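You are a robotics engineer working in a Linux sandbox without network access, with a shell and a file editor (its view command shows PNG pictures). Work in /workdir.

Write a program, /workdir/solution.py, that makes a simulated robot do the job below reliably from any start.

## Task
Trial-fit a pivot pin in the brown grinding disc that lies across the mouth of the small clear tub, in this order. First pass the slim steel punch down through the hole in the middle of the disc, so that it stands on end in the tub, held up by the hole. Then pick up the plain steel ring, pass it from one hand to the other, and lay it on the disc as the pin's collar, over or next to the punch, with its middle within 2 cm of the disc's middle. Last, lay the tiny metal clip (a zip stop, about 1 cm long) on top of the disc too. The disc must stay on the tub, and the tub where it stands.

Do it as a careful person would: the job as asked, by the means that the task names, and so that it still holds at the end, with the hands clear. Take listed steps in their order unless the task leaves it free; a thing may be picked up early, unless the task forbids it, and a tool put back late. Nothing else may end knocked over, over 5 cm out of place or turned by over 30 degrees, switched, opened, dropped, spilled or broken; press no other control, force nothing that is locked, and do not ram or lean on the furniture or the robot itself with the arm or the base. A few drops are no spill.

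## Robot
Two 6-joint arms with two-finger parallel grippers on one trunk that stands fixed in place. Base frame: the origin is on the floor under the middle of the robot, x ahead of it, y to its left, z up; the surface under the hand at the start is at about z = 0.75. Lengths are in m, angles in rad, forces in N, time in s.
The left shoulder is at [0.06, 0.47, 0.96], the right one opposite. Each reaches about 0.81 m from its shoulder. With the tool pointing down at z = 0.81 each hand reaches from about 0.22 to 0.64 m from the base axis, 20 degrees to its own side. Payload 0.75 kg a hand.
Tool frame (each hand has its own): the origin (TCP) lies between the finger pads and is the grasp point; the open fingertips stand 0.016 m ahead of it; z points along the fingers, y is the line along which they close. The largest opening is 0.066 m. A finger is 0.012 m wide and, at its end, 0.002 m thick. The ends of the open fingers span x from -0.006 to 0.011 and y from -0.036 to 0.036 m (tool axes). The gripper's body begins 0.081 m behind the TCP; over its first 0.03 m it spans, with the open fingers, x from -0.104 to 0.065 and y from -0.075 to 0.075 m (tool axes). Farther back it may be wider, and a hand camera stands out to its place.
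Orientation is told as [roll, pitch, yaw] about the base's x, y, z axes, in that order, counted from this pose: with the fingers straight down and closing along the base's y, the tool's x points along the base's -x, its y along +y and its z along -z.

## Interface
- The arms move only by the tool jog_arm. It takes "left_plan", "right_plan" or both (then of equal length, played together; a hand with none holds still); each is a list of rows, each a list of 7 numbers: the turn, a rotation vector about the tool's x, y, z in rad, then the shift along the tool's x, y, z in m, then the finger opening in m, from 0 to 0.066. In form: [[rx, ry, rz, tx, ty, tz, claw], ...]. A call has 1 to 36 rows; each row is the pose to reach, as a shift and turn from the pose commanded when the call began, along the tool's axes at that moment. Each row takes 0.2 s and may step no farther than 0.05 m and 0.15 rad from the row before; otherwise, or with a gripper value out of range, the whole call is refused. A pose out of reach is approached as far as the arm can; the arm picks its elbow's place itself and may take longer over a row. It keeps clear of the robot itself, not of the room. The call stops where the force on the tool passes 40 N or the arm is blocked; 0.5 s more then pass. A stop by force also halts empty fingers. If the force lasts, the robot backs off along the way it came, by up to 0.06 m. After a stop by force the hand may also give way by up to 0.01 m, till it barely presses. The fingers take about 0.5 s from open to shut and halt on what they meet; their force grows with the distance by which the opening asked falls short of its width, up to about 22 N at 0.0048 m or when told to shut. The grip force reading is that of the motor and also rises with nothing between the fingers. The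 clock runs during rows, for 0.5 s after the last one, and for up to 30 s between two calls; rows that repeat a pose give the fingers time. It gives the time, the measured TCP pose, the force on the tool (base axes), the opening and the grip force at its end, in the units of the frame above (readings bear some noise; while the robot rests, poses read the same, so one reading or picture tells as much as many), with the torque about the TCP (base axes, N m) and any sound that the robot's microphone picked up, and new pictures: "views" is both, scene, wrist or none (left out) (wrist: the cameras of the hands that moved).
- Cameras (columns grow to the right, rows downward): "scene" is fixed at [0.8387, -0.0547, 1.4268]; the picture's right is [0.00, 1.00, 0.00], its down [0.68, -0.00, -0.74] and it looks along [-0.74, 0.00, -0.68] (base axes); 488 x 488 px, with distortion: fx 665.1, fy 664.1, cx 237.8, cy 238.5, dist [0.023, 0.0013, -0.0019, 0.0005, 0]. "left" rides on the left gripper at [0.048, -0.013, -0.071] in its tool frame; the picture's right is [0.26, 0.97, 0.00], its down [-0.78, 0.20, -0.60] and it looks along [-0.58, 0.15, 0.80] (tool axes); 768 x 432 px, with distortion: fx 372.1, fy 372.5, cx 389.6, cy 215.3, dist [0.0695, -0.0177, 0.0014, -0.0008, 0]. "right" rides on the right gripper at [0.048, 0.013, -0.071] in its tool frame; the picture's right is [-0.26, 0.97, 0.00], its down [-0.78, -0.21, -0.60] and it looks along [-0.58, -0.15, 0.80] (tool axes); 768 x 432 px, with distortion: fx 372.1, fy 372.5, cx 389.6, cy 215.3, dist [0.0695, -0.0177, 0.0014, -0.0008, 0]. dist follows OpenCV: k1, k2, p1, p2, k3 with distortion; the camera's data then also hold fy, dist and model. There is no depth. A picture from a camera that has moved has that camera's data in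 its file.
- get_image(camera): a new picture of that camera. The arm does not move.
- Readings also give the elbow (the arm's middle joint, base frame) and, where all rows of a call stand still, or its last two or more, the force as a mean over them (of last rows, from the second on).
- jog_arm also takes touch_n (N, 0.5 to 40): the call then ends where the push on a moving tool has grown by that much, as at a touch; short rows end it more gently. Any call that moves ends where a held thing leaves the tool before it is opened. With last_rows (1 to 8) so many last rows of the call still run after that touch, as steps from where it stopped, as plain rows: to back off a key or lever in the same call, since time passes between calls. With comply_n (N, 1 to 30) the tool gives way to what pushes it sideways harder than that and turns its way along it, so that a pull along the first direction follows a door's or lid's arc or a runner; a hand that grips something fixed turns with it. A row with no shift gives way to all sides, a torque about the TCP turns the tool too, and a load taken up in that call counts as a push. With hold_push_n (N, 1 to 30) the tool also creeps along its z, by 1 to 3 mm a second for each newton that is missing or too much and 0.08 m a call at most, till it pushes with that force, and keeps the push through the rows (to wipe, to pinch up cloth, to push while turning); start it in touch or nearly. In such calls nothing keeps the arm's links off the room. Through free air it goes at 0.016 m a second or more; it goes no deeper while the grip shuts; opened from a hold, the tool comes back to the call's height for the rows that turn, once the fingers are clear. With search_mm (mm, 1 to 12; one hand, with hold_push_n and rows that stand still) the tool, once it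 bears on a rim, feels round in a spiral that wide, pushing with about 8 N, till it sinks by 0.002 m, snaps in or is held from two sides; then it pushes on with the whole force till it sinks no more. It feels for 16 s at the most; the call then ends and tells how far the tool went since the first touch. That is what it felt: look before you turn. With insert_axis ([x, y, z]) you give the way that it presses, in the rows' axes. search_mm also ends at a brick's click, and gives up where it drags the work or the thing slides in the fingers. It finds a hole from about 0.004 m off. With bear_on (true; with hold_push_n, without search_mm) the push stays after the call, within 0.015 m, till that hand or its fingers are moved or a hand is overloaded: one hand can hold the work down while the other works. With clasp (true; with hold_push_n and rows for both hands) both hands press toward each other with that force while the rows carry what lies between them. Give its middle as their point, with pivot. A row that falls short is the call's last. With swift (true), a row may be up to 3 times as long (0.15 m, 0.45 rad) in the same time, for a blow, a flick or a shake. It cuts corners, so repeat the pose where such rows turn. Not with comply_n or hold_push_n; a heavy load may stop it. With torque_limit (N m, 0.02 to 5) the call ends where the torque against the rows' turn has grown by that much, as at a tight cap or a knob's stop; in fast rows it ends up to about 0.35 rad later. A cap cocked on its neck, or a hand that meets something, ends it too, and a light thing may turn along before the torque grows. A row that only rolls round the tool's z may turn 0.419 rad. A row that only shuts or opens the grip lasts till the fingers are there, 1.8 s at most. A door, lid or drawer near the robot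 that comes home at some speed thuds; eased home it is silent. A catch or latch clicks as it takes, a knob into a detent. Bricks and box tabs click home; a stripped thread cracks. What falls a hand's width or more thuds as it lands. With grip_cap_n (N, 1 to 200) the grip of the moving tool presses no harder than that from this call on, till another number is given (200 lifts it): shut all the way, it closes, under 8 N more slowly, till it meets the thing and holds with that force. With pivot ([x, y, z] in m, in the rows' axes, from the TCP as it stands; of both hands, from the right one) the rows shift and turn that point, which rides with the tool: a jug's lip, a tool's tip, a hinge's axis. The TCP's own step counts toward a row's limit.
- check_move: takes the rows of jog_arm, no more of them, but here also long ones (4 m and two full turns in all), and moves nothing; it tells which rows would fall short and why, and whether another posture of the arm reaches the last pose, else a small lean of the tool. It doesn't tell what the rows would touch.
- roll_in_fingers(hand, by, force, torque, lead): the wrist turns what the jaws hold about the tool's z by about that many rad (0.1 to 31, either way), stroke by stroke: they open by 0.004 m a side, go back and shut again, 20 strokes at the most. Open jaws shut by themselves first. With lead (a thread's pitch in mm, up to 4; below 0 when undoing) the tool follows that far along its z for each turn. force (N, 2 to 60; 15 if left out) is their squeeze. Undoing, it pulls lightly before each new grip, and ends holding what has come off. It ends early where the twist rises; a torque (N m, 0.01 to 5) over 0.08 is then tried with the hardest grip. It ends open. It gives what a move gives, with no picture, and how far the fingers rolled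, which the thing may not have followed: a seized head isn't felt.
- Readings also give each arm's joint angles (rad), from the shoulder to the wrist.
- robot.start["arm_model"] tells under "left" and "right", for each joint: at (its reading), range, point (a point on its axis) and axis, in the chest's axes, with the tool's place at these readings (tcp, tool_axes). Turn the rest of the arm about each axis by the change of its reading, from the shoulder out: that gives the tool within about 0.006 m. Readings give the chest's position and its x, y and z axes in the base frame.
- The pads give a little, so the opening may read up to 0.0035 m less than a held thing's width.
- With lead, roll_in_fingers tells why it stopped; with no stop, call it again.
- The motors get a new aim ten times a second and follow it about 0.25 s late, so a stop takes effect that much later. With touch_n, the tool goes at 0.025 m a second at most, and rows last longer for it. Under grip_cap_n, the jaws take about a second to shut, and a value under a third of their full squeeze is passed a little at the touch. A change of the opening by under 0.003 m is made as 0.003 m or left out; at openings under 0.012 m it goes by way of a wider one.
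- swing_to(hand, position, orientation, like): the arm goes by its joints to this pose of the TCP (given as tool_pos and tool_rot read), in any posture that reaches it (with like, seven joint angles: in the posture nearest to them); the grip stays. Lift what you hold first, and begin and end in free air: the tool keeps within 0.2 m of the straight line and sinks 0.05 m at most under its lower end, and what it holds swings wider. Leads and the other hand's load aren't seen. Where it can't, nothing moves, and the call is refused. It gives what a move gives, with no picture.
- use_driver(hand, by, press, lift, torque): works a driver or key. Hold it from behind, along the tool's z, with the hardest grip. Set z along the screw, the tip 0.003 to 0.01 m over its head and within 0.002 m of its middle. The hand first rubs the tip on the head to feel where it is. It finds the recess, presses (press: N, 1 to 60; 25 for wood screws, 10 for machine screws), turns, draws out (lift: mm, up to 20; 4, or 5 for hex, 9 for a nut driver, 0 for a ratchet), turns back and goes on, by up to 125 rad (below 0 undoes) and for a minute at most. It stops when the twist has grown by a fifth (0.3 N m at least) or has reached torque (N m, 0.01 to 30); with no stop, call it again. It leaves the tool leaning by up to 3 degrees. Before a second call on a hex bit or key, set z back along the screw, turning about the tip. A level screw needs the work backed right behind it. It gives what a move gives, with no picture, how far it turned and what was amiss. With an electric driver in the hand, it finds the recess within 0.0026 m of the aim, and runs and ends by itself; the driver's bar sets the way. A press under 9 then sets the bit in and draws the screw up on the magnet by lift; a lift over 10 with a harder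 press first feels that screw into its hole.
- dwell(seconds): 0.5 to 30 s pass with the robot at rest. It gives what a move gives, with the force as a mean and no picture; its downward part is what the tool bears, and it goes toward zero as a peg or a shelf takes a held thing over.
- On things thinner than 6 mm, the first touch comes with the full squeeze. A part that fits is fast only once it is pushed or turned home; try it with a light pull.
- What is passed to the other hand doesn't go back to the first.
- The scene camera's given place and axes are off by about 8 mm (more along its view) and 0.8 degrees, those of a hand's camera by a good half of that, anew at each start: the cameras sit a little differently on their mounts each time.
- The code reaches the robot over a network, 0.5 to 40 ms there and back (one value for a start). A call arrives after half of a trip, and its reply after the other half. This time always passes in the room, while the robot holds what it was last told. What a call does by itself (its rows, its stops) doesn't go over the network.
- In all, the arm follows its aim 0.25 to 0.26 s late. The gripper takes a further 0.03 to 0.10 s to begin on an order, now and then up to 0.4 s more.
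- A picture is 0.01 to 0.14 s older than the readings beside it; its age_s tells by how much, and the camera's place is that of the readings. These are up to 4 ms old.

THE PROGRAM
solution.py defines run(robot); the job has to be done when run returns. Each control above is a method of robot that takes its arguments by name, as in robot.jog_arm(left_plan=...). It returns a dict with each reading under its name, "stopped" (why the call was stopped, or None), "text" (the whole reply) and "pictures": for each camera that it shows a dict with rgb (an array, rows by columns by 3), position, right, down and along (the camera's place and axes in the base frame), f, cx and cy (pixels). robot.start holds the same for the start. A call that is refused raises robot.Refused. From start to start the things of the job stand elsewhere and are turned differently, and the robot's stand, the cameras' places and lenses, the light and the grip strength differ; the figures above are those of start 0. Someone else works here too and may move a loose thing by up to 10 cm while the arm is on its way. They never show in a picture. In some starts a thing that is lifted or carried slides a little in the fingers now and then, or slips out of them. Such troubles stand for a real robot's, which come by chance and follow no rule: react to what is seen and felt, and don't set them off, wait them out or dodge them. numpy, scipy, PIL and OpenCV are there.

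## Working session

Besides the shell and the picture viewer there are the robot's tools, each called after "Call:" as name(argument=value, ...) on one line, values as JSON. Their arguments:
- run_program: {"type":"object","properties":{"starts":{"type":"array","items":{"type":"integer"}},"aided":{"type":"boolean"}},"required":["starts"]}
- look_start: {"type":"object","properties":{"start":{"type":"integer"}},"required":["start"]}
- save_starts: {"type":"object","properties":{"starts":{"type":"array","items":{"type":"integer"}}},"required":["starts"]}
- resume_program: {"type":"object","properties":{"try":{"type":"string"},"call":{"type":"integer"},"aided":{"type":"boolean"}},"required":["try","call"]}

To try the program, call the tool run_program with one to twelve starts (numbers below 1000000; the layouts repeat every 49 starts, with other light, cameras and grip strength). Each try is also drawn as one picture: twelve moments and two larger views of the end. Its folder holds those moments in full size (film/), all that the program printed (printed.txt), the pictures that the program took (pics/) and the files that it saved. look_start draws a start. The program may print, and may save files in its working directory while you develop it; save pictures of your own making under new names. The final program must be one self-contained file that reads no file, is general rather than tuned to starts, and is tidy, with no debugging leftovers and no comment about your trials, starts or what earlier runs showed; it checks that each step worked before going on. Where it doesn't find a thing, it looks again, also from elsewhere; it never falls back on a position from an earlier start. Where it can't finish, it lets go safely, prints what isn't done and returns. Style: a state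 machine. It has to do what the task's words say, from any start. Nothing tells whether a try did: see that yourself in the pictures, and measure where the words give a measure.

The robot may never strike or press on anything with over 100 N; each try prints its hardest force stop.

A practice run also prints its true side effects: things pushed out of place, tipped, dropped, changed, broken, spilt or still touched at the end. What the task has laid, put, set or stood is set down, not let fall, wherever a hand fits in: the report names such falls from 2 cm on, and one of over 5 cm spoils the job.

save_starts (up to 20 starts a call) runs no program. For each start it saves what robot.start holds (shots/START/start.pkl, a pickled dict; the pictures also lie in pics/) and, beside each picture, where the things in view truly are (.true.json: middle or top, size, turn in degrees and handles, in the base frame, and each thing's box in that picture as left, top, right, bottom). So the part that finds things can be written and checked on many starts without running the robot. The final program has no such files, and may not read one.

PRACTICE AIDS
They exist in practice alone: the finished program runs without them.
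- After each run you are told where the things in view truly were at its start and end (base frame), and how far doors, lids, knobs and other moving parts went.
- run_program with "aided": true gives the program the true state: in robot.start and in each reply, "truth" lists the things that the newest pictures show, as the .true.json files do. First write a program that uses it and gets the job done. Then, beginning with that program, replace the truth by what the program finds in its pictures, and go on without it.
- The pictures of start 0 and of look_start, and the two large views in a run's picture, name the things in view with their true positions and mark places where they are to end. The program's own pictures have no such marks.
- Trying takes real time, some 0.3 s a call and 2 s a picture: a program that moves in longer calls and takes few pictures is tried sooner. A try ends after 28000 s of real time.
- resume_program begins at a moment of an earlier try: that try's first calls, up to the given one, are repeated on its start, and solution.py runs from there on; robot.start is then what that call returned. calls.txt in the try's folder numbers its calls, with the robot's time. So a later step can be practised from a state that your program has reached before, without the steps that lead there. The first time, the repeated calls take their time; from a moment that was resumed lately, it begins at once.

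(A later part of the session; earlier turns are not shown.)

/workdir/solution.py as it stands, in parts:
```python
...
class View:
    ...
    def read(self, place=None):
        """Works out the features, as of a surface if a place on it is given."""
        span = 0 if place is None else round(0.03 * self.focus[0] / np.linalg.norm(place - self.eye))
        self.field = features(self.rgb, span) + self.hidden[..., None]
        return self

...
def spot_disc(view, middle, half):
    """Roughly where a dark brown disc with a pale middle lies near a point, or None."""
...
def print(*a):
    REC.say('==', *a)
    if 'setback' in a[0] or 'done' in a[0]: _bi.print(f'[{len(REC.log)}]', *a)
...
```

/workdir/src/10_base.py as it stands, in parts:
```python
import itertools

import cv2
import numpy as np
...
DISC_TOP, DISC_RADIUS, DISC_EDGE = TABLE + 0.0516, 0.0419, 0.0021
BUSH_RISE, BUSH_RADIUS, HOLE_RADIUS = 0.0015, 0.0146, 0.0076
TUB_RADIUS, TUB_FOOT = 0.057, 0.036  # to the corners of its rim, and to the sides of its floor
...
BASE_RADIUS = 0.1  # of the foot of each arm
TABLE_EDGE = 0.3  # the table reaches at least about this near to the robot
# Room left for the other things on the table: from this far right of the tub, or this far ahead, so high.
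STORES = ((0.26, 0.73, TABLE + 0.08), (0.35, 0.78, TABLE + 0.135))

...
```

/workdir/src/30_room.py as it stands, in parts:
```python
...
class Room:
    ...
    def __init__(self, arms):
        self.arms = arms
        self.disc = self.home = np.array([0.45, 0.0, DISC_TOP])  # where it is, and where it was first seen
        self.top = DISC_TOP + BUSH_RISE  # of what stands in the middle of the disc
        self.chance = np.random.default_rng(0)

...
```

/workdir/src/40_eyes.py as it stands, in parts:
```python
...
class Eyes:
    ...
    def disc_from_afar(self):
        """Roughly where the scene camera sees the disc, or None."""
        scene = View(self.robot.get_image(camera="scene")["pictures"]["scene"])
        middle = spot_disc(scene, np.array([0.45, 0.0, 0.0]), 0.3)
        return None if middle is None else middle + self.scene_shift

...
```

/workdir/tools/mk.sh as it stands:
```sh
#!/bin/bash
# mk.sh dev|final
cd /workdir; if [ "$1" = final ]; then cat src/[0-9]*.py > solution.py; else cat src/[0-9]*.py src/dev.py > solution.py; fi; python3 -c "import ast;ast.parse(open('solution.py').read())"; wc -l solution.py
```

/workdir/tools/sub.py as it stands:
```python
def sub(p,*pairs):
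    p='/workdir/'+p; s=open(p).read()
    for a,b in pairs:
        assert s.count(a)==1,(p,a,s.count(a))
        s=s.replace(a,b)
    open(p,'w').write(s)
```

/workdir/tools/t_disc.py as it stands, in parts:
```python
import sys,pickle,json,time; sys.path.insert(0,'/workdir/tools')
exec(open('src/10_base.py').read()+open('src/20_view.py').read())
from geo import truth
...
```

```bash
cd /workdir && cat src/50_job.py
```

```text
# --------------------------------------------------------------------------
# Grips

def low_grasp(point, height, yaw, lean):
    """The tip pose that has a finger corner on the surface and a point that high above it well within the pads."""
    slant = abs(lean)
    behind = height * np.tan(slant + (0.2 if lean > 0 else 0.35))
    ahead = min(height / max(np.tan(slant), 1e-6), 0.0098 / np.cos(slant) + height * np.tan(0.27 - slant))
    forward = heading(yaw) * (1 if lean > 0 else -1)
    corner = point - height * Z - (ahead - behind) / 2 * forward
    end = pose(corner + 0.0049 * (np.cos(slant) * forward + np.sin(slant) * Z), tool_axes(yaw, lean))
    return end @ pose(-PAD_AHEAD * Z)


def grasps(shape, frame):
    """Ways to take a lying thing, as (cost, tip pose, opening before the grip)."""
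    middle, along, leans = frame[:3, 3], bearing(frame[:3, 0]), np.radians(np.arange(-36, 41, 4))
    if shape is PUNCH:
        # Held under its head with the fingers slanting toward its tip, it can be stood upright.
        neck = carry(frame, (0.007 - PUNCH_LENGTH / 2) * X)
        for lean, skew in itertools.product(np.radians([12, 16, 20, 25, 30]), (0, -0.2, 0.2)):
            yield 3 * abs(skew) + abs(lean - 0.38), low_grasp(neck, shape.height, along + np.pi + skew, -lean), 0.024
        for lean, way, skew in itertools.product(leans, (0, np.pi), (0, -0.45, 0.45, -0.9, 0.9)):
            tip = low_grasp(middle, shape.height, along + way + skew, lean)
            yield 4 + abs(lean) + 3 * abs(skew), tip, 0.024 + 0.012 * abs(skew)
    elif shape is RING:
        for lean, yaw in itertools.product(leans, np.arange(0, 2 * np.pi, np.pi / 16)):
            tip = low_grasp(middle, shape.height, yaw, lean)
            for opening in (0.038, 0.03):
                yield 2 * abs(lean) + 50 * (0.038 - opening), tip, opening
    else:
        for lean, quarter in itertools.product(leans, range(4)):
            tip = low_grasp(middle, 0.0018, along + quarter * np.pi / 2, lean)
            for opening in (0.022, 0.016):
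                yield 2 * abs(lean) + quarter % 2 + 80 * (0.022 - opening), tip, opening


def pokes(shape, frame):
    """Ways to set the shut fingertips into the hole of the lying ring, in the same form."""
    yaws, rolls = np.arange(0, 2 * np.pi, np.pi / 10), np.arange(0, 2 * np.pi, np.pi / 4)
    for lean, yaw, roll in itertools.product(np.radians(np.arange(0, 50, 7)), yaws, rolls):
        axes = tool_axes(yaw, lean, roll)
        points = finger_points(NEARLY_SHUT) @ axes.T
        lowest = points[:, 2].min()
        middle = points[points[:, 2] < lowest + 2 * shape.height].mean(0)
        yield 2 * lean, pose(frame[:3, 3] - [*middle[:2], shape.height + lowest - PAD_AHEAD], axes), NEARLY_SHUT


def levelled(arm, axis):
    """The hand's present axes, turned the short way until an axis of what it holds points down."""
    now = arm.tip[:3, :3] @ arm.hold[:3, :3] @ axis
    across = np.cross(now, -Z)
    return turn(across * np.arccos(np.clip(-now[2], -1, 1)) / max(np.linalg.norm(across), 1e-9)) @ arm.tip[:3, :3]


def resting(arm, axes, place):
    """The tip pose, turned as given, that has the held thing over a place and nothing lower than it."""
    middle, lowest = axes @ arm.hold[:3, 3], (arm.front() @ axes[2]).min() - 0.002
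    return pose(place - [middle[0], middle[1], lowest], axes)


# --------------------------------------------------------------------------
# The job

HOVER = 0.07  # above the table, before and after a grip
PATIENCE = 56  # in states


class Job:
    """The state machine. Each state is a method that returns the next state."""

    def __init__(self, robot):
        readings = dict(robot.start)
        self.robot = robot
        self.arms = [Arm(robot, readings, name) for name in ("left", "right")]
        self.room = Room(self.arms)
        self.eyes = Eyes(robot, self.room)
        self.calibrated = False
        self.receiver = None  # the hand that the ring was passed to
        self.head = self.ring = np.zeros(3)  # from the disc's middle
        self.undone = [PUNCH, RING, CLIP]
        self.tries_in_hand = 0
        self.patience = PATIENCE

    def run(self):
        state = self.prepare
        while state and self.patience > 0:
            state = self.step(state)
        if state:
            for state in (self.recover, self.put_down) * 2 + (self.recover, self.finish):
                if self.holder or state != self.put_down:
                    self.step(state)
        print("not done: " + ", ".join(shape.name for shape in self.undone) if self.undone else "all done")

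    def step(self, state):
        print(state.__name__.replace("_", " "))
        self.patience -= 1
        try:
            return state()
        except (Setback, self.robot.Refused) as trouble:
            print("setback:", trouble)
            self.patience -= getattr(trouble, "weight", 1) - 1
            return self.recover

    @property
    def holder(self):
        return next((arm for arm in self.arms if arm.held), None)

    # States

    def prepare(self):
        for arm in self.arms:
            arm.anchor(arm.parked)
        for arm in self.arms:
            self.eyes.mount_camera(arm)
        self.eyes.locate_disc()
        self.room.home = self.room.disc
        self.eyes.calibrate_arms()
        self.calibrated = True
        return self.fetch_punch

    def fetch_punch(self):
        self.fetch(PUNCH, {arm: 0 for arm in self.arms}, side=1)
        return self.fit_punch if self.punch_goal() is not None else self.put_down

    def fit_punch(self):
        arm = self.holder
        goal = self.line_up(self.punch_goal, (0.056, 0.049), [0.012, 0.006, 0.012, 0, 0.35, 0.06])
        if arm.lower(shifted(goal, 0.034 * Z), 0.003) > 0.005:
            raise Setback("the punch has missed the hole")
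        arm.settle(shifted(goal, 0.032 * Z), 0.003)
        if arm.lower(goal, 0.003) > 0.008:
            raise Setback("the punch does not go down")
        self.room.top = DISC_TOP + PUNCH_PROUD
        self.release(0.045 * Z - 0.02 * goal[:3, 2])
        return self.inspect

    def fetch_ring(self):
        givers = {arm: 8 * self.slant(self.room.other(arm)) for arm in self.arms}
        try:
            self.fetch(RING, {self.receiver: 0} if self.receiver else givers, side=1)
        except OutOfReach:
            return self.rake_ring
        return self.lay_ring if self.receiver else self.pass_ring

    def rake_ring(self):
        """Slides the ring over the table with a fingertip, to where the hand that is to take it can."""
        arm, _, frame = self.reach_for(RING, pokes, {arm: 0 for arm in self.arms}, side=1)
        shift, pressed = self.rake_way(arm, frame[:3, 3]), shifted(arm.tip, -0.002 * Z)
        self.eyes.last_seen[RING] = frame[:3, 3] + shift
        arm.follow(arm.line(pressed, shifted(pressed, shift), 0.005), free=False)
        arm.glide(shifted(arm.tip, 0.012 * Z - 0.002 * unit(shift)), 0.004, free=False)
        self.room.withdraw(arm)
        return self.fetch_ring

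    def pass_ring(self):
        giver = self.holder
        taker = self.room.other(giver)
        offer, grip = self.meeting(giver, taker)
        self.room.travel(giver, offer)
        giver.relax()
        ring, views = giver.tip @ giver.hold, []
        self.room.travel(taker, shifted(ring @ grip, 0.06 * ring[:3, 2]), 0.015)
        for back, aside in ((0.06, 0.025), (0.03, -0.015)):
            taker.glide(shifted(ring @ grip @ pose(aside * X), back * ring[:3, 2]))
            views.append(taker.look().read())
        giver.check_grip()
        ring, score = RING.refine(views, giver.tip @ giver.hold, [0.007, 0.006, 0.006, 0.05, 0.4, 0], 6000, trust=0.06)
        if score < 0.15:
            raise Setback("the ring does not show in the hand")
        giver.hold = inverse(giver.tip) @ ring
        taker.grip(0.04)
        for back, pace in ((0.012, 0.006), (0.0, 0.003)):
            ring = giver.tip @ giver.hold
            taker.settle(shifted(ring @ grip, back * ring[:3, 2]), pace)
        taker.relax()
        if not taker.seize(RING):
            raise Setback("the other hand has not caught the ring")
        taker.held, taker.hold, self.receiver = RING, inverse(taker.tip) @ ring @ pose(axes=turn(np.pi * X)), taker
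        taker.hold[1, 3] = 0
        giver.let_go()
        giver.glide(shifted(giver.tip, -0.05 * ring[:3, 2]), 0.006)
        giver.grip(WIDE_OPEN)
        taker.check_grip()
        self.tries_in_hand = 0
        return self.lay_ring

    def lay_ring(self):
        arm, room, goal = self.holder, self.room, self.ring_goal()
        if goal is not None and apart(arm.tip[:3, 3], room.disc) > 0.1:
            turned = pose([*arm.tip[:2, 3], goal[2, 3] + 0.043], goal[:3, :3])
            if arm.posture(turned) is not None:
                room.travel(arm, turned, 0.02)
        goal = self.line_up(self.ring_goal, (0.028, 0.009), [0.007, 0.007, 0.007, 0.35, 0.35, 0])
        if arm.lower(goal, 0.002) > 0.006:
            raise Setback("the ring does not go down")
        self.release(0.04 * Z)
        return self.inspect

    def fetch_clip(self):
        self.fetch(CLIP, {arm: 4 * self.slant(arm) for arm in self.arms}, side=-1)
        return self.lay_clip

    def lay_clip(self):
        arm, room = self.holder, self.room
        goal, disc = self.clip_goal(), room.disc
        room.travel(arm, arm.facing(goal[:3, :3], disc, 0.19))
        frame = find_disc(arm.look(), disc)
        if frame is None or apart(frame[:3, 3], disc) > 0.007:
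            self.eyes.locate_disc()
            raise Setback("the disc is not where it was")
        room.disc = frame[:3, 3]
        goal = shifted(goal, room.disc - disc)
        room.travel(arm, shifted(goal, 0.04 * Z), 0.015)
        arm.settle(shifted(goal, 0.008 * Z), 0.005)
        arm.check_grip()
        arm.lower(goal, 0.002)
        self.release(0.04 * Z, 0.008)
        return self.inspect

    def inspect(self):
        """Sees what is on the disc as it should be, and goes on with the first thing that is not."""
        arm, eyes = self.room.nearest(self.room.disc), self.eyes
        self.undone = [PUNCH, RING, CLIP]
        head = eyes.punch_head(eyes.study_disc(arm, LOW, 0.01))
        if head is None:
            return self.fetch_punch
        self.head, self.room.top = head, DISC_TOP + PUNCH_PROUD
        self.undone.remove(PUNCH)
        if not self.receiver:
            return self.fetch_ring
        views = eyes.study_disc(arm, STEEP + 0.1)
        ring = eyes.on_disc(RING, views)
        if ring is None or apart(ring[:3, 3], self.room.disc) > 0.018:
            return self.fetch_ring
        self.ring = ring[:3, 3] - self.room.disc
        self.undone.remove(RING)
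        if CLIP not in eyes.last_seen or eyes.on_disc(CLIP, views) is None:
            return self.fetch_clip
        self.undone.remove(CLIP)
        return self.finish

    def recover(self):
        """Gets both hands clear, then goes on with what is still well held or takes stock."""
        for arm in self.arms:
            if arm.held:
                arm.grip(0, 3)
                if arm.opening < 0.001:
                    self.eyes.last_seen[arm.held], arm.held = arm.tip[:3, 3], None
            if not arm.held and arm.claw == 0:
                arm.let_go()
        for arm in sorted(self.arms, key=lambda arm: arm is self.holder):
            self.room.withdraw(arm)
        arm = self.holder
        if arm is None:
            return self.inspect if self.calibrated else self.prepare
        self.tries_in_hand += 1
        if not arm.fits(arm.held) or self.tries_in_hand > 1:
            return self.put_down
        return {PUNCH: self.fit_punch, RING: self.lay_ring if self.receiver else self.pass_ring,
                CLIP: self.lay_clip}[arm.held]

    def put_down(self):
        """Lays what is held on a free place of the table, so that it can be taken better."""
        arm, room = self.holder, self.room
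        middle = np.r_[(arm.shoulder + 0.47 * heading(arm.outward(room.disc) + 0.33 * arm.side))[:2], TABLE]
        view = self.eyes.on_table(self.eyes.look(arm, middle, 0.26, STEEP))
        others = [frame[:3, 3] for shape in self.undone if shape is not arm.held
                  for frame, score in shape.candidates(view, middle, 0.12, 2) if score > FAINT]
        flat = levelled(arm, Z)
        options = []
        for place in level_grid(middle, 0.08, 0.02).reshape(-1, 3):
            free = min([room.distance(place[None])[0]] + [apart(place, other) for other in others])
            unseen = 1 - view.sees(place + 0.035 * heading(np.arange(8) * np.pi / 4))
            cost = (5 * apart(place, middle) + 60 * max(0.07 - free, 0) + 2 * unseen
                    + 20 * max(TABLE_EDGE + 0.14 - place[0], 0))
            options.append((cost + 10, resting(arm, tool_axes(arm.outward(place)), place)))
            for yaw in np.arange(0, 2 * np.pi, np.pi / 8):
                tip = resting(arm, turn(yaw * Z) @ flat, place)
                along = (tip @ arm.hold)[:3, 0] @ heading(arm.outward(place))
                options.append((cost + 2 * abs(along) * (arm.held is PUNCH), tip))
        goal = cheapest(options, lambda tip: arm.strain(tip, shifted(tip, HOVER * Z)) + room.crowding(tip, 0.03))
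        if goal is None:
            raise Setback("there is no free place on the table")
        room.travel(arm, shifted(goal, (HOVER + 0.01) * Z))
        for height in (0.05, 0.04, 0.03, 0.02, 0.01, 0.0):
            if arm.lower(shifted(goal, height * Z), 0.004) > 0.005:
                break
        arm.relax()
        self.release(HOVER * Z)
        return self.inspect

    def finish(self):
        for arm in self.arms:
            self.room.park(arm)

    # Steps that the states share

    def reach_for(self, shape, ways, arms, side):
        """Finds a thing, makes sure from just above it that it still lies there, and lowers the fingers to it.

        `arms` tells which arms may do so, and what speaks against each. Returns the arm, its pose
        and the thing's frame.
        """
        room, eyes, unsure = self.room, self.eyes, None
        for _ in range(5):
            frame = eyes.search(shape, side)
            arm, tip, opening = self.best_way(shape, ways(shape, frame), arms)
            aside = room.outlet(carry(tip, finger_points(opening)))
            room.travel(arm, shifted(tip, aside + HOVER * Z), 0.02)
            view, disc = arm.look(), room.disc
            if frame[2, 3] < DISC_TOP - 0.01:
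                eyes.on_table(view)
            seen, score = shape.refine([view.read(frame[:3, 3])], frame, [0.006, 0.006, 0, 0, 0, 0.1], 1500, 0.03)
            if score > FAINT and room.disc is disc:
                tip, frame = shifted(tip, seen[:3, 3] - frame[:3, 3]), seen
                break
            if unsure is not None and apart(unsure, frame[:3, 3]) < 0.005:
                break
            unsure = frame[:3, 3]
        else:
            raise Setback(f"the {shape.name} does not stay in view")
        eyes.doubts.append(frame[:3, 3])
        arm.grip(opening)
        arm.settle(shifted(tip, aside + 0.009 * Z), 0.008)
        if aside.any():
            arm.settle(shifted(tip, 0.006 * Z), 0.004)
        for depth in (0.0025, 0.005):
            if arm.lower(shifted(tip, -depth * Z), 0.002) > 0.0012:
                break
        if arm.tip[2, 3] > tip[2, 3] + 0.0055:
            raise Setback("the fingers have come down on something")
        arm.relax()
        return arm, tip, frame

    def fetch(self, shape, arms, side):
        arm, tip, frame = self.reach_for(shape, grasps, arms, side)
        if not arm.seize(shape):
            raise Setback(f"the fingers have not caught the {shape.name}: they read {arm.opening:.4f} m")
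        along = tip[:3, 0] if tip[:3, 0] @ frame[:3, 0] > 0 else -tip[:3, 0]  # the fingers square it up
        arm.held, arm.hold = shape, inverse(arm.tip) @ pose(frame[:3, 3], axes_along(-Z, along))
        arm.hold[1, 3] = 0
        self.eyes.doubts.clear()
        self.tries_in_hand = 0
        self.room.withdraw(arm)
        arm.check_grip()

    def best_way(self, shape, ways, arms):
        def surcharge(choice):
            arm, tip, opening = choice
            crowding = self.room.crowding(tip, opening)
            return crowding if crowding == np.inf else crowding + arm.strain(tip, shifted(tip, HOVER * Z))

        options = [(cost + arms[arm], (arm, tip, opening)) for cost, tip, opening in ways for arm in arms]
        choice = cheapest(options, surcharge)
        if choice is None:
            raise OutOfReach(f"no hand can get at the {shape.name}")
        return choice

    def rake_way(self, arm, start):
        """A straight shift over the table, past the tub, toward where the ring can be picked up."""
        room, tip = self.room, arm.tip
        places = level_grid(start + 0.005 * (X + Y), 0.3, 0.015).reshape(-1, 3)
        around = places[:, None] + 0.02 * heading(np.arange(8) * np.pi / 4)
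        goals = places[np.all(room.handy(arm, around) & room.handy(self.receiver or arm, around), axis=1)]
        past_tub = apart(np.linspace(start, places, 20), room.disc).min(0)
        places = places[(past_tub > min(apart(start, room.disc) - 0.001, 0.075)) & (apart(places, start) > 0.02)]
        costs = 10 * apart(places, start) + 40 * cdist(places, goals).min(1, initial=1)

        def surcharge(shift):
            tips = [shifted(tip, part * shift) for part in (0.25, 0.5, 0.75, 1)]
            return max(room.crowding(tip, NEARLY_SHUT) + arm.strain(tip) for tip in tips)

        shift = cheapest(zip(costs, places - start), surcharge)
        if shift is None or start[2] > DISC_TOP - 0.01:
            raise Setback("the ring cannot be slid over")
        return shift

    def release(self, retreat, widen=0.014):
        arm = self.holder
        self.eyes.last_seen[arm.held] = arm.tip[:3, 3]
        arm.let_go(widen)
        arm.glide(shifted(arm.tip, retreat), 0.005, free=False)
        self.room.withdraw(arm)

    def line_up(self, plan, heights, spread):
        """Brings the held thing close over its place, corrected by what the other hand sees. Returns the goal."""
        arm, room, (hover, close) = self.holder, self.room, heights
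        for _ in range(3):
            goal = plan()
            if goal is None:
                break
            room.travel(arm, shifted(goal, (hover + 0.015) * Z), 0.02)
            arm.settle(shifted(goal, hover * Z), 0.005, within=0.002)
            arm.relax()
            views = self.eyes.study_disc(room.other(arm), LOW, 0.03)
            arm.check_grip()
            frame, score = arm.held.refine(views, arm.tip @ arm.hold, spread, 8000, trust=0.04)
            if score < 0.15:
                raise Setback(f"the {arm.held.name} does not show in the hand")
            arm.hold = inverse(arm.tip) @ frame
            if arm.held is RING:
                head = self.eyes.punch_head(views)
                self.head = self.head if head is None else head
            goal = plan(turns=[0.0])
            if goal is not None and remoteness(arm.tip, shifted(goal, hover * Z), 0.06) < 0.018:
                arm.settle(shifted(goal, hover * Z), 0.005)
                arm.settle(shifted(goal, close * Z), 0.003)
                return goal
        raise Setback(f"the {arm.held.name} cannot be lined up as it is held")

    def punch_goal(self, turns=np.arange(-np.pi, np.pi, 0.1)):
        """The pose that holds the punch upright in the hole, its tip just above the tub's floor, or None."""
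        arm, options = self.holder, []
        middle = self.room.disc + (PUNCH_PROUD + 0.005 - PUNCH_LENGTH / 2) * Z
        for yaw in turns:
            axes = turn(yaw * Z) @ levelled(arm, X)
            tip = pose(middle - axes @ arm.hold[:3, 3], axes)
            lacking = self.room.disc[2] + 0.005 - carry(tip, finger_points(0.022))[:, 2].min()
            if lacking < 0.01:
                options.append((0.05 * abs(yaw), shifted(tip, max(lacking, 0) * Z)))
        return cheapest(options, lambda tip: arm.strain(tip, shifted(tip, 0.07 * Z)) + self.room.crowding(tip))

    def ring_goal(self, turns=np.arange(-np.pi, np.pi, 0.2)):
        """The pose that holds the ring about level round the punch's head, just above the bush, or None."""
        arm, options = self.holder, []
        place = self.room.disc + [*self.head[:2], BUSH_RISE + 0.001]
        outward = np.cross(heading(arm.outward(place)), Z)
        watched = heading(self.room.other(arm).outward(place))
        for yaw, lean in itertools.product(turns, (0, 0.1, 0.2, 0.3, 0.45)):
            axes = turn(lean * outward) @ turn(yaw * Z) @ levelled(arm, Z)
            options.append((0.05 * abs(yaw) + 5 * lean + abs(axes[:, 1] @ watched), resting(arm, axes, place)))
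        return cheapest(options, lambda tip: arm.strain(tip, shifted(tip, 0.045 * Z)) + self.room.crowding(tip))

    def clip_goal(self):
        """The pose that holds the clip just above the disc, clear of the ring and the punch."""
        arm, room, options = self.holder, self.room, []
        flat, outward = levelled(arm, Z), np.cross(heading(arm.outward(room.disc)), Z)
        angles = np.arange(-np.pi, np.pi, np.pi / 6)
        for where, yaw, lean in itertools.product(heading(angles), angles, (0, 0.15, 0.3, 0.45, 0.6, 0.8)):
            tip = resting(arm, turn(lean * outward) @ turn(yaw * Z) @ flat, room.disc + 0.029 * where + 0.001 * Z)
            options.append((2 * lean + 0.05 * abs(yaw) + 40 * (0.02 + where @ self.ring), tip))
        goal = cheapest(options, lambda tip: room.crowding(tip, arm.opening + 0.008) + arm.strain(
            tip, shifted(tip, 0.04 * Z), arm.facing(tip[:3, :3], room.disc, 0.19)))
        if goal is None:
            raise Setback("the clip cannot be laid as it is held")
        return goal

    def slant(self, arm):
        """How far the fingers should lean for the arm to reach over the disc."""
        disc = self.room.disc
        return min(np.radians(np.arange(64, -1, -4)),
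                   key=lambda lean: 2 * lean + arm.strain(pose(disc, tool_axes(arm.outward(disc), lean))))

    def meeting(self, giver, taker):
        """Where the ring is offered, and the taker's tip pose in the ring's frame.

        The hands meet face to face with their fingers crossed, low, and where the taker could
        pick the ring up again. The taker comes at the slant with which it will reach over the disc.
        """
        room, lean, options = self.room, self.slant(taker), []
        here, over_disc = giver.tip, pose(room.disc, tool_axes(taker.outward(room.disc), lean))
        grips = [pose(axes=turn(np.pi * X) @ turn(way * np.pi / 2 * Z) @ turn(-lean * Y)) @ pose(0.007 * Z)
                 for way in (1, -1)]
        least, most = [0.36, -0.25, 0.83, -0.9, -0.6, -np.pi], [0.58, 0.25, 0.93, 0.9, 0.6, np.pi]
        for x, y, z, yaw, pitch, roll in room.chance.uniform(least, most, (5000, 6)):
            ring = pose([x, y, z], tool_axes(yaw - giver.side * np.pi / 2, np.pi / 2 + pitch, roll))
            offer, turned = ring @ inverse(giver.hold), pose([x, y, z], over_disc[:3, :3])
            carries = room.hazard(giver, here, offer) + room.hazard(taker, turned, over_disc)
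            for grip in grips:
                cost = 10 * (z - TABLE) + 25 * (carries + room.hazard(taker, ring @ grip, turned))
                options.append((cost, (offer, grip)))

        def surcharge(choice):
            offer, grip = choice
            ring = offer @ giver.hold
            tips = [ring @ grip, shifted(ring @ grip @ pose(0.025 * X), 0.06 * ring[:3, 2])]
            points = np.vstack([carry(tip, np.vstack([HAND_BODY, finger_points(0.04)])) for tip in tips + [offer]])
            if min(room.distance(points).min(), points[:, 2].min() - TABLE, room.from_store(points) + 0.02) < 0.025:
                return np.inf
            return giver.strain(offer) + taker.strain(*tips)

        choice = cheapest(options, surcharge)
        if choice is None:
            raise Setback("the hands find no place to meet")
        return choice


def run(robot):
    Job(robot).run()
```

```bash
cd /workdir && cat src/dev.py; ls tools exp | head -120; tail -30 runs/031_start51/trace.txt
```

```text
import pickle as _pickle, traceback as _tb, time as _time, sys as _sys, builtins as _bi
np.set_printoptions(suppress=True, linewidth=200, precision=2)
def mm(v): return np.round(np.asarray(v) * 1e3, 1)
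def twist_text(t): return f'{mm(t[:3])} {np.round(np.degrees(t[3:]), 1)}'
TRUE = {'punch': 'steel punch', 'head of the punch': 'steel punch', 'ring': 'steel ring', 'clip': 'zip stop'}
class Recorder:
    def __init__(s, robot):
        s._r = robot; s.start = robot.start; s.Refused = robot.Refused; s.log = []; s.truth = {}; s.marks = []; s.t = 0; s.job = None; s.old = None, None
        s._truth(robot.start); s.f = open('trace.txt', 'w'); s.last_truth = {}
    def _truth(s, r):
        if r.get('truth'):
            s.last_truth = {t['name']: t for t in r['truth']}
            for n, t in s.last_truth.items():
                old = s.truth.get(n)
                if old and n in ('steel punch', 'steel ring', 'zip stop', 'grinding disc', 'small lidded tub') and hasattr(s, 'f') and np.linalg.norm(np.subtract(old['centre'], t['centre'])) > 0.0015 and t['centre'][2] < .807:
                    s.say('TRUTH', n, old['centre'], '->', t['centre'], t.get('yaw'), t.get('tilt'))
            s.truth.update(s.last_truth)
    def say(s, *a): _bi.print(f'{len(s.log):3d} {s.t:5.0f}', *a, file=s.f, flush=True)
    def __getattr__(s, name):
        def call(**kw):
            try: r = getattr(s._r, name)(**kw)
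            except s.Refused as e:
                s.log.append((name, kw, str(e))); raise
            s.log.append((name, kw, r)); s.t = r.get('time', s.t); s._truth(r)
            if name == 'jog_arm': s.in_hand(r)
            return r
        return call
    def in_hand(s, r):
        job = s.job; arm = job and job.holder
        if not arm or TRUE[arm.held.name] not in s.last_truth or 'grinding disc' not in s.truth: return
        arm.readings.update(r); t = s.last_truth[TRUE[arm.held.name]]
        p = carry(inverse(arm.tip), t['centre'] + np.r_[job.room.disc[:2] - s.truth['grinding disc']['centre'][:2], 0])
        old = s.old
        if old[0] != (arm.name, arm.held) or np.linalg.norm(old[1] - p) > .0022:
            s.say('  in hand', arm.held.name, mm(p), 'believed', mm(arm.hold[:3, 3]), 'open', mm(arm.opening)); s.old = (arm.name, arm.held), p
    def save(s): _pickle.dump(dict(start=s.start, log=s.log, marks=s.marks), open('log.pkl', 'wb'))
REC = None
def print(*a):
    REC.say('==', *a)
    if 'setback' in a[0] or 'done' in a[0]: _bi.print(f'[{len(REC.log)}]', *a)
def _callers():
    f, out = _sys._getframe(2), []
    while f:
        n = f.f_code.co_name
        if n == 'step': break
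        if n[0] not in '<_' and n != 'look': out.append(n)
        f = f.f_back
    return out[::-1]
_look = Arm.look
def _marked_look(self):
    v = _look(self)
    REC.marks.append(dict(call=len(REC.log) - 1, arm=self.name, pose=v.pose, tip=self.tip, q=v.q, opening=v.opening, hold=self.hold,
                          truth=dict(REC.last_truth), tag='/'.join(_callers())))
    return v
Arm.look = _marked_look
_refine = Shape.refine
def _traced_refine(self, views, frame, spread, count, trust=0.0):
    f, s = _refine(self, views, frame, spread, count, trust)
    c = _callers()
    if 'candidates' not in c and c[-1] != 'confirm' and (c[-1] != 'on_disc' or self is RING or s > .4):
        t = REC.truth.get(TRUE[self.name])
        REC.say(' ', c[-1], self.name, '%.2f' % s, 'at', mm(f[:3, 3]), 'moved', twist_text(gap(np.eye(4), inverse(frame) @ f)), '' if t is None else f"err {mm(f[:3, 3] - t['centre'])}")
    return f, s
Shape.refine = _traced_refine
_cand = Shape.candidates
def _traced_cand(self, view, middle, half, count):
    r = _cand(self, view, middle, half, count); t = REC.truth.get(TRUE[self.name])
    if _callers()[-1] in ('search', 'put_down'):
        REC.say('  cands', self.name, mm(middle[:2]), [f"{s:.2f}{'*' if t and apart(f[:3, 3], t['centre']) < .012 else ''}" for f, s in r])
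    return r
Shape.candidates = _traced_cand
_confirm = Eyes.confirm
def _traced_confirm(self, shape, near):
    f = _confirm(self, shape, near); t = REC.truth.get(TRUE[shape.name])
    REC.say('  confirm', shape.name, mm(near[:2]), None if f is None else (mm(f[:3, 3]), 'yaw %.0f' % np.degrees(bearing(f[:3, 0]))), '' if t is None or f is None else f"err {mm(f[:3, 3] - t['centre'])} true yaw {t.get('yaw')}")
    return f
Eyes.confirm = _traced_confirm
PATIENCE = 45
REVERSE = False
_fetch = Job.fetch
def _dev_fetch(self, shape, arms, side):
    if REVERSE and shape is RING and len(arms) == 2:
        if not hasattr(self, 'moved'):
            _fetch(self, shape, {self.arms[0]: 0}, side); self.moved = True; arm = self.holder
            place = self.room.disc * [1, 1, 0] + [0.02, -0.11, TABLE]
            goal = cheapest([(0, resting(arm, turn(y * Z) @ levelled(arm, Z), place)) for y in np.arange(0, 6.3, .3)], lambda t: arm.strain(t, shifted(t, HOVER * Z)) + self.room.crowding(t, .03))
            self.room.travel(arm, shifted(goal, HOVER * Z)); arm.lower(goal, .004); self.release(HOVER * Z)
        arms = {self.arms[0]: 30, self.arms[1]: 0}
    return _fetch(self, shape, arms, side)
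Job.fetch = _dev_fetch
_find_disc = find_disc
def find_disc(view, near, tilt=0.02):
    f = _find_disc(view, near, tilt); c = _callers()[-1]
    if c != 'on_table' and (c != 'calibrate_arms' or f is None) or (c == 'on_table' and f is not None and apart(f[:3, 3], near) > .005):
        t = REC.truth.get('grinding disc')
        REC.say('  disc', c, view.arm.name, None if f is None else (mm(f[:3, 3] - near), '' if t is None else mm(f[:3, 3] - np.r_[t['centre'][:2], DISC_TOP])), 'slope %.2f' % np.arcsin(-unit(near - view.eye)[2]))
    return f
_settle, _lower, _grip, _best = Arm.settle, Arm.lower, Arm.grip, Job.best_way
def _traced_settle(self, goal, *a, **k):
    _settle(self, goal, *a, **k); REC.say('  settle', self.name, twist_text(gap(goal, self.tip)), 'q', self.q)
def _traced_lower(self, goal, *a, **k):
    r = _lower(self, goal, *a, **k); REC.say('  lower', self.name, twist_text(gap(goal, self.tip)), self.readings[self.name + '_wrist_force']); return r
def _traced_grip(self, width, *a, **k):
    before = self.tip; _grip(self, width, *a, **k)
    if width == 0: REC.say('  shut', self.name, mm(self.opening), 'tip', mm(self.tip[:3, 3]), 'drift', mm(gap(before, self.tip)[:3]))
def _traced_best(self, shape, frame, arms):
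    arm, tip, o = _best(self, shape, frame, arms); REC.say('  grasp', arm.name, 'z', tip[:3, 2], 'x', tip[:3, 0], 'open', o, 'strain %.2f crowd %.2f' % (arm.strain(tip), self.room.crowding(tip, o))); return arm, tip, o
Arm.settle, Arm.lower, Arm.grip, Job.best_way = _traced_settle, _traced_lower, _traced_grip, _traced_best
def run(robot):
    global REC
    REC = Recorder(robot); t0 = _time.process_time()
    try: REC.job = Job(REC); REC.job.run()
    except Exception as e: _bi.print('CRASH', repr(e)); REC.say(_tb.format_exc())
    finally:
        _bi.print('calls', len(REC.log), 'looks', len(REC.marks), 'time', REC.t, 'cpu %.0f' % (_time.process_time() - t0)); REC.save()
exp:
c1.py
creep.py
creep2.py
creep3.py
creep4.py
e1.py
e2.py
e3.py
e4.py
lib.py
m1.py
near.py
pinch.py
r1.py
rakeflag.py
scatter.py
shake.py

tools:
a3.py
a4.py
a5.py
a6.py
a7.py
a8.py
a9.py
build.sh
calls.py
caltest.py
crops.py
discgeo.py
errfit.py
fingers.py
fingers2.py
geo.py
grips.py
inhand.py
ld.py
meetmap.py
mk.sh
mock.py
mont.py
nearmap.py
plat.py
pm.py
pokemap.py
reach.py
replay.py
ringlog.py
shk.py
sub.py
summ.py
t_det.py
t_disc.py
t_hand.py
t_obs.py
t_plan.py
t_top.py
tiltlog.py
truepose.py
vw.py
142   404   disc study_disc right (array([0.1, 0.3, 0.1]), array([-2.5,  7.2,  0.1])) slope 1.10
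144   409   disc study_disc right (array([ 0.4,  0.2, -0.1]), array([-2.1,  7.4, -0. ])) slope 1.10
144   409   on_disc ring 0.47 at [492.1 -48.4 805. ] moved [-4.3  4.4  0.2] [-1.5  0.9  0. ] err [-1.9  6.6  1. ]
144   409 == fetch clip
146   415   cands clip [ 440. -220.] ['0.77*', '0.36', '0.29', '0.21']
150   423   confirm clip [ 507.2 -213.8] (array([ 506.3, -213.9,  751.5]), 'yaw -121') err [-1.7  7.1  0.5] true yaw -122.0
150   423   grasp right z [ 0.  0. -1.] x [-0.52 -0.85  0.  ] open 0.022 strain 0.00 crowd 0.00
152   431   reach_for clip 0.49 at [ 507.  -213.8  751.5] moved [-0.4  0.6  0. ] [ 0.   0.  -0.3] err [-1.   7.2  0.5]
155   438   settle right [-0.2 -0.7 -0. ] [-0.   0.2 -0.1] q [ 0.54  0.81  1.28 -0.09  1.06 -0.48]
156   440   lower right [0.9 0.5 2.4] [ 0.2 -0.1  0.2] [-4.3, -3.4, 8.3]
158   448   shut right 4.8 tip [ 508.3 -213.1  751.4] drift [0.3 0.3 0.5]
159   452   in hand clip [ 1.8  1.2 -0.5] believed [ 1.3  0.  -0.1] open 4.8
159   452 == lay clip
161   459   disc lay_clip right (array([-0.1, -0.1, -0.5]), array([-2.6,  7.1, -0.4])) slope 1.27
163   464   in hand clip [ 1.4 -1.2 -0.7] believed [ 1.3  0.  -0.1] open 4.8
163   464   settle right [-0.3 -0.3 -0.7] [ 0.1 -0.1 -0.1] q [ 0.72  0.79  1.16 -0.08  0.9   1.79]
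164   465 TRUTH zip stop [0.512, -0.086, 0.814] -> [0.512, -0.085, 0.806] 118.0 16
164   465   lower right [-0.6  0.2 -0.4] [-0.1  0.1  0.1] [-12.2, -10.8, 3.9]
165   467 TRUTH zip stop [0.512, -0.085, 0.806] -> [0.512, -0.085, 0.803] 118.0 0
167   471 == inspect
169   478   disc study_disc right (array([ 0.3, -0. ,  0.3]), array([-2.3,  7.1, -0.1])) slope 0.56
172   487   disc study_disc right (array([-0.1,  0.2,  0.5]), array([-2.5,  7.3,  0.3])) slope 0.55
172   487   punch_head head of the punch 0.43 at [493.5 -48.6 818. ] moved [-0.   4.3 -3.2] [ 0.  -5.2 -5.7] err [-4.5  9.4 32. ]
174   494   disc study_disc right (array([-0.6,  0.1,  0.2]), array([-2.9,  7.2,  0.1])) slope 1.10
176   499   disc study_disc right (array([ 0.4, -0. ,  0.1]), array([-2.5,  7.1,  0.1])) slope 1.10
176   499   on_disc ring 0.52 at [491.6 -48.7 805.2] moved [-4.4  4.1  0.4] [-0.5 -0.8  0. ] err [-2.4  6.3  1.2]
176   499   on_disc clip 1.16 at [509.7 -77.4 803.9] moved [-0.1 -0.3  0.7] [0.  0.  1.3] err [-2.3  7.6  0.9]
176   499   on_disc clip 1.16 at [509.8 -77.5 803.8] moved [0.2 0.1 0.6] [ 0.  0. -1.] err [-2.2  7.5  0.8]
176   499 == finish
178   510 == all done
```

```bash
cd /workdir && cp -r src src_bak_2 && cat > /tmp/ed.py <<'EOF'
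exec(open('tools/sub.py').read())
sub('src/10_base.py',
('import itertools\n\nimport cv2', '''"""Trial-fit of a pivot pin: stand the punch in the disc's hole, pass the ring from hand to hand
and lay it round the punch, then lay the clip on the disc.

The state machine is `Job`, at the end of the file:

    prepare -> fetch_punch -> fit_punch -> inspect -> fetch_ring -> pass_ring -> lay_ring -> inspect
            -> fetch_clip -> lay_clip -> inspect -> finish

`inspect` looks at the disc and goes on with the first thing that is not on it as it should be.
A step that fails its check raises a `Setback`, which leads to `recover`, and from there back to the
step, to `put_down` for a better grip, or to `inspect`.
"""
import itertools

import cv2'''),
('''TABLE_EDGE = 0.3  # the table reaches at least about this near to the robot
''', '''TABLE_EDGE = 0.3  # the table reaches at least about this near to the robot
WORK_MIDDLE = np.array([0.45, 0.0, DISC_TOP])  # of the space that both arms reach; the search begins here
'''))
sub('src/30_room.py',
('self.disc = self.home = np.array([0.45, 0.0, DISC_TOP])  # where it is, and where it was first seen',
 'self.disc = self.home = WORK_MIDDLE  # once it is found: where the disc is, and where it was at first'))
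sub('src/40_eyes.py',
('spot_disc(scene, np.array([0.45, 0.0, 0.0]), 0.3)', 'spot_disc(scene, WORK_MIDDLE, 0.3)'))
sub('src/50_job.py',
('except (Setback, self.robot.Refused) as trouble:', 'except (Setback, self.robot.Refused, np.linalg.LinAlgError) as trouble:'))
EOF
python3 /tmp/ed.py && tools/mk.sh final && cat > /tmp/unused.py <<'EOF'
import ast,re,collections
src=open('/workdir/solution.py').read(); t=ast.parse(src)
loads=collections.Counter(); 
for n in ast.walk(t):
    if isinstance(n,ast.Name) and isinstance(n.ctx,ast.Load): loads[n.id]+=1
    if isinstance(n,ast.Attribute) and isinstance(n.ctx,ast.Load): loads[n.attr]+=1
for n in ast.walk(t):
    if isinstance(n,(ast.FunctionDef,ast.ClassDef)) and not loads[n.name] and not n.name.startswith('__'): print('unused def',n.name)
    if isinstance(n,ast.Attribute) and isinstance(n.ctx,ast.Store) and not loads[n.attr]: print('unused attr',n.attr,n.lineno)
    if isinstance(n,(ast.Import,ast.ImportFrom)):
        for a in n.names:
            if not loads[(a.asname or a.name)]: print('unused import',a.name)
for n in t.body:
    if isinstance(n,ast.Assign):
        for m in ast.walk(n):
            if isinstance(m,ast.Name) and isinstance(m.ctx,ast.Store) and not loads[m.id]: print('unused global',m.id)
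for f in ast.walk(t):
    if isinstance(f,ast.FunctionDef):
        l={m.id for m in ast.walk(f) if isinstance(m,ast.Name) and isinstance(m.ctx,ast.Load)}
        for m in ast.walk(f):
            if isinstance(m,ast.Name) and isinstance(m.ctx,ast.Store) and m.id not in l and m.id!='_': print('unused local',f.name,m.id)
        for a in f.args.args:
            if a.arg not in l and a.arg!='self': print('unused arg',f.name,a.arg)
print('max line',max(map(len,src.splitlines())))
print(re.findall(r'(?i).*\b(truth|open\(|pickle|debug|trial|earlier run|start \d).*',src))
EOF
python3 /tmp/unused.py
```

```text
1731 solution.py
unused global HOLE_RADIUS
max line 119
['Trial']
```

```bash
cd /workdir && cat > /tmp/ed.py <<'EOF'
exec(open('tools/sub.py').read())
sub('src/10_base.py',
('BUSH_RISE, BUSH_RADIUS, HOLE_RADIUS = 0.0015, 0.0146, 0.0076', 'BUSH_RISE, BUSH_RADIUS = 0.0015, 0.0146  # of the metal bush round the hole'),
('''"""Trial-fit of a pivot pin: stand the punch in the disc's hole, pass the ring from hand to hand
and lay it round the punch, then lay the clip on the disc.''', '''"""Fits a pivot pin: stands the punch in the disc's hole, passes the ring from hand to hand
and lays it round the punch, then lays the clip on the disc.'''))
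EOF
python3 /tmp/ed.py && tools/mk.sh final && python3 /tmp/unused.py
```

```text
1731 solution.py
max line 119
[]
```

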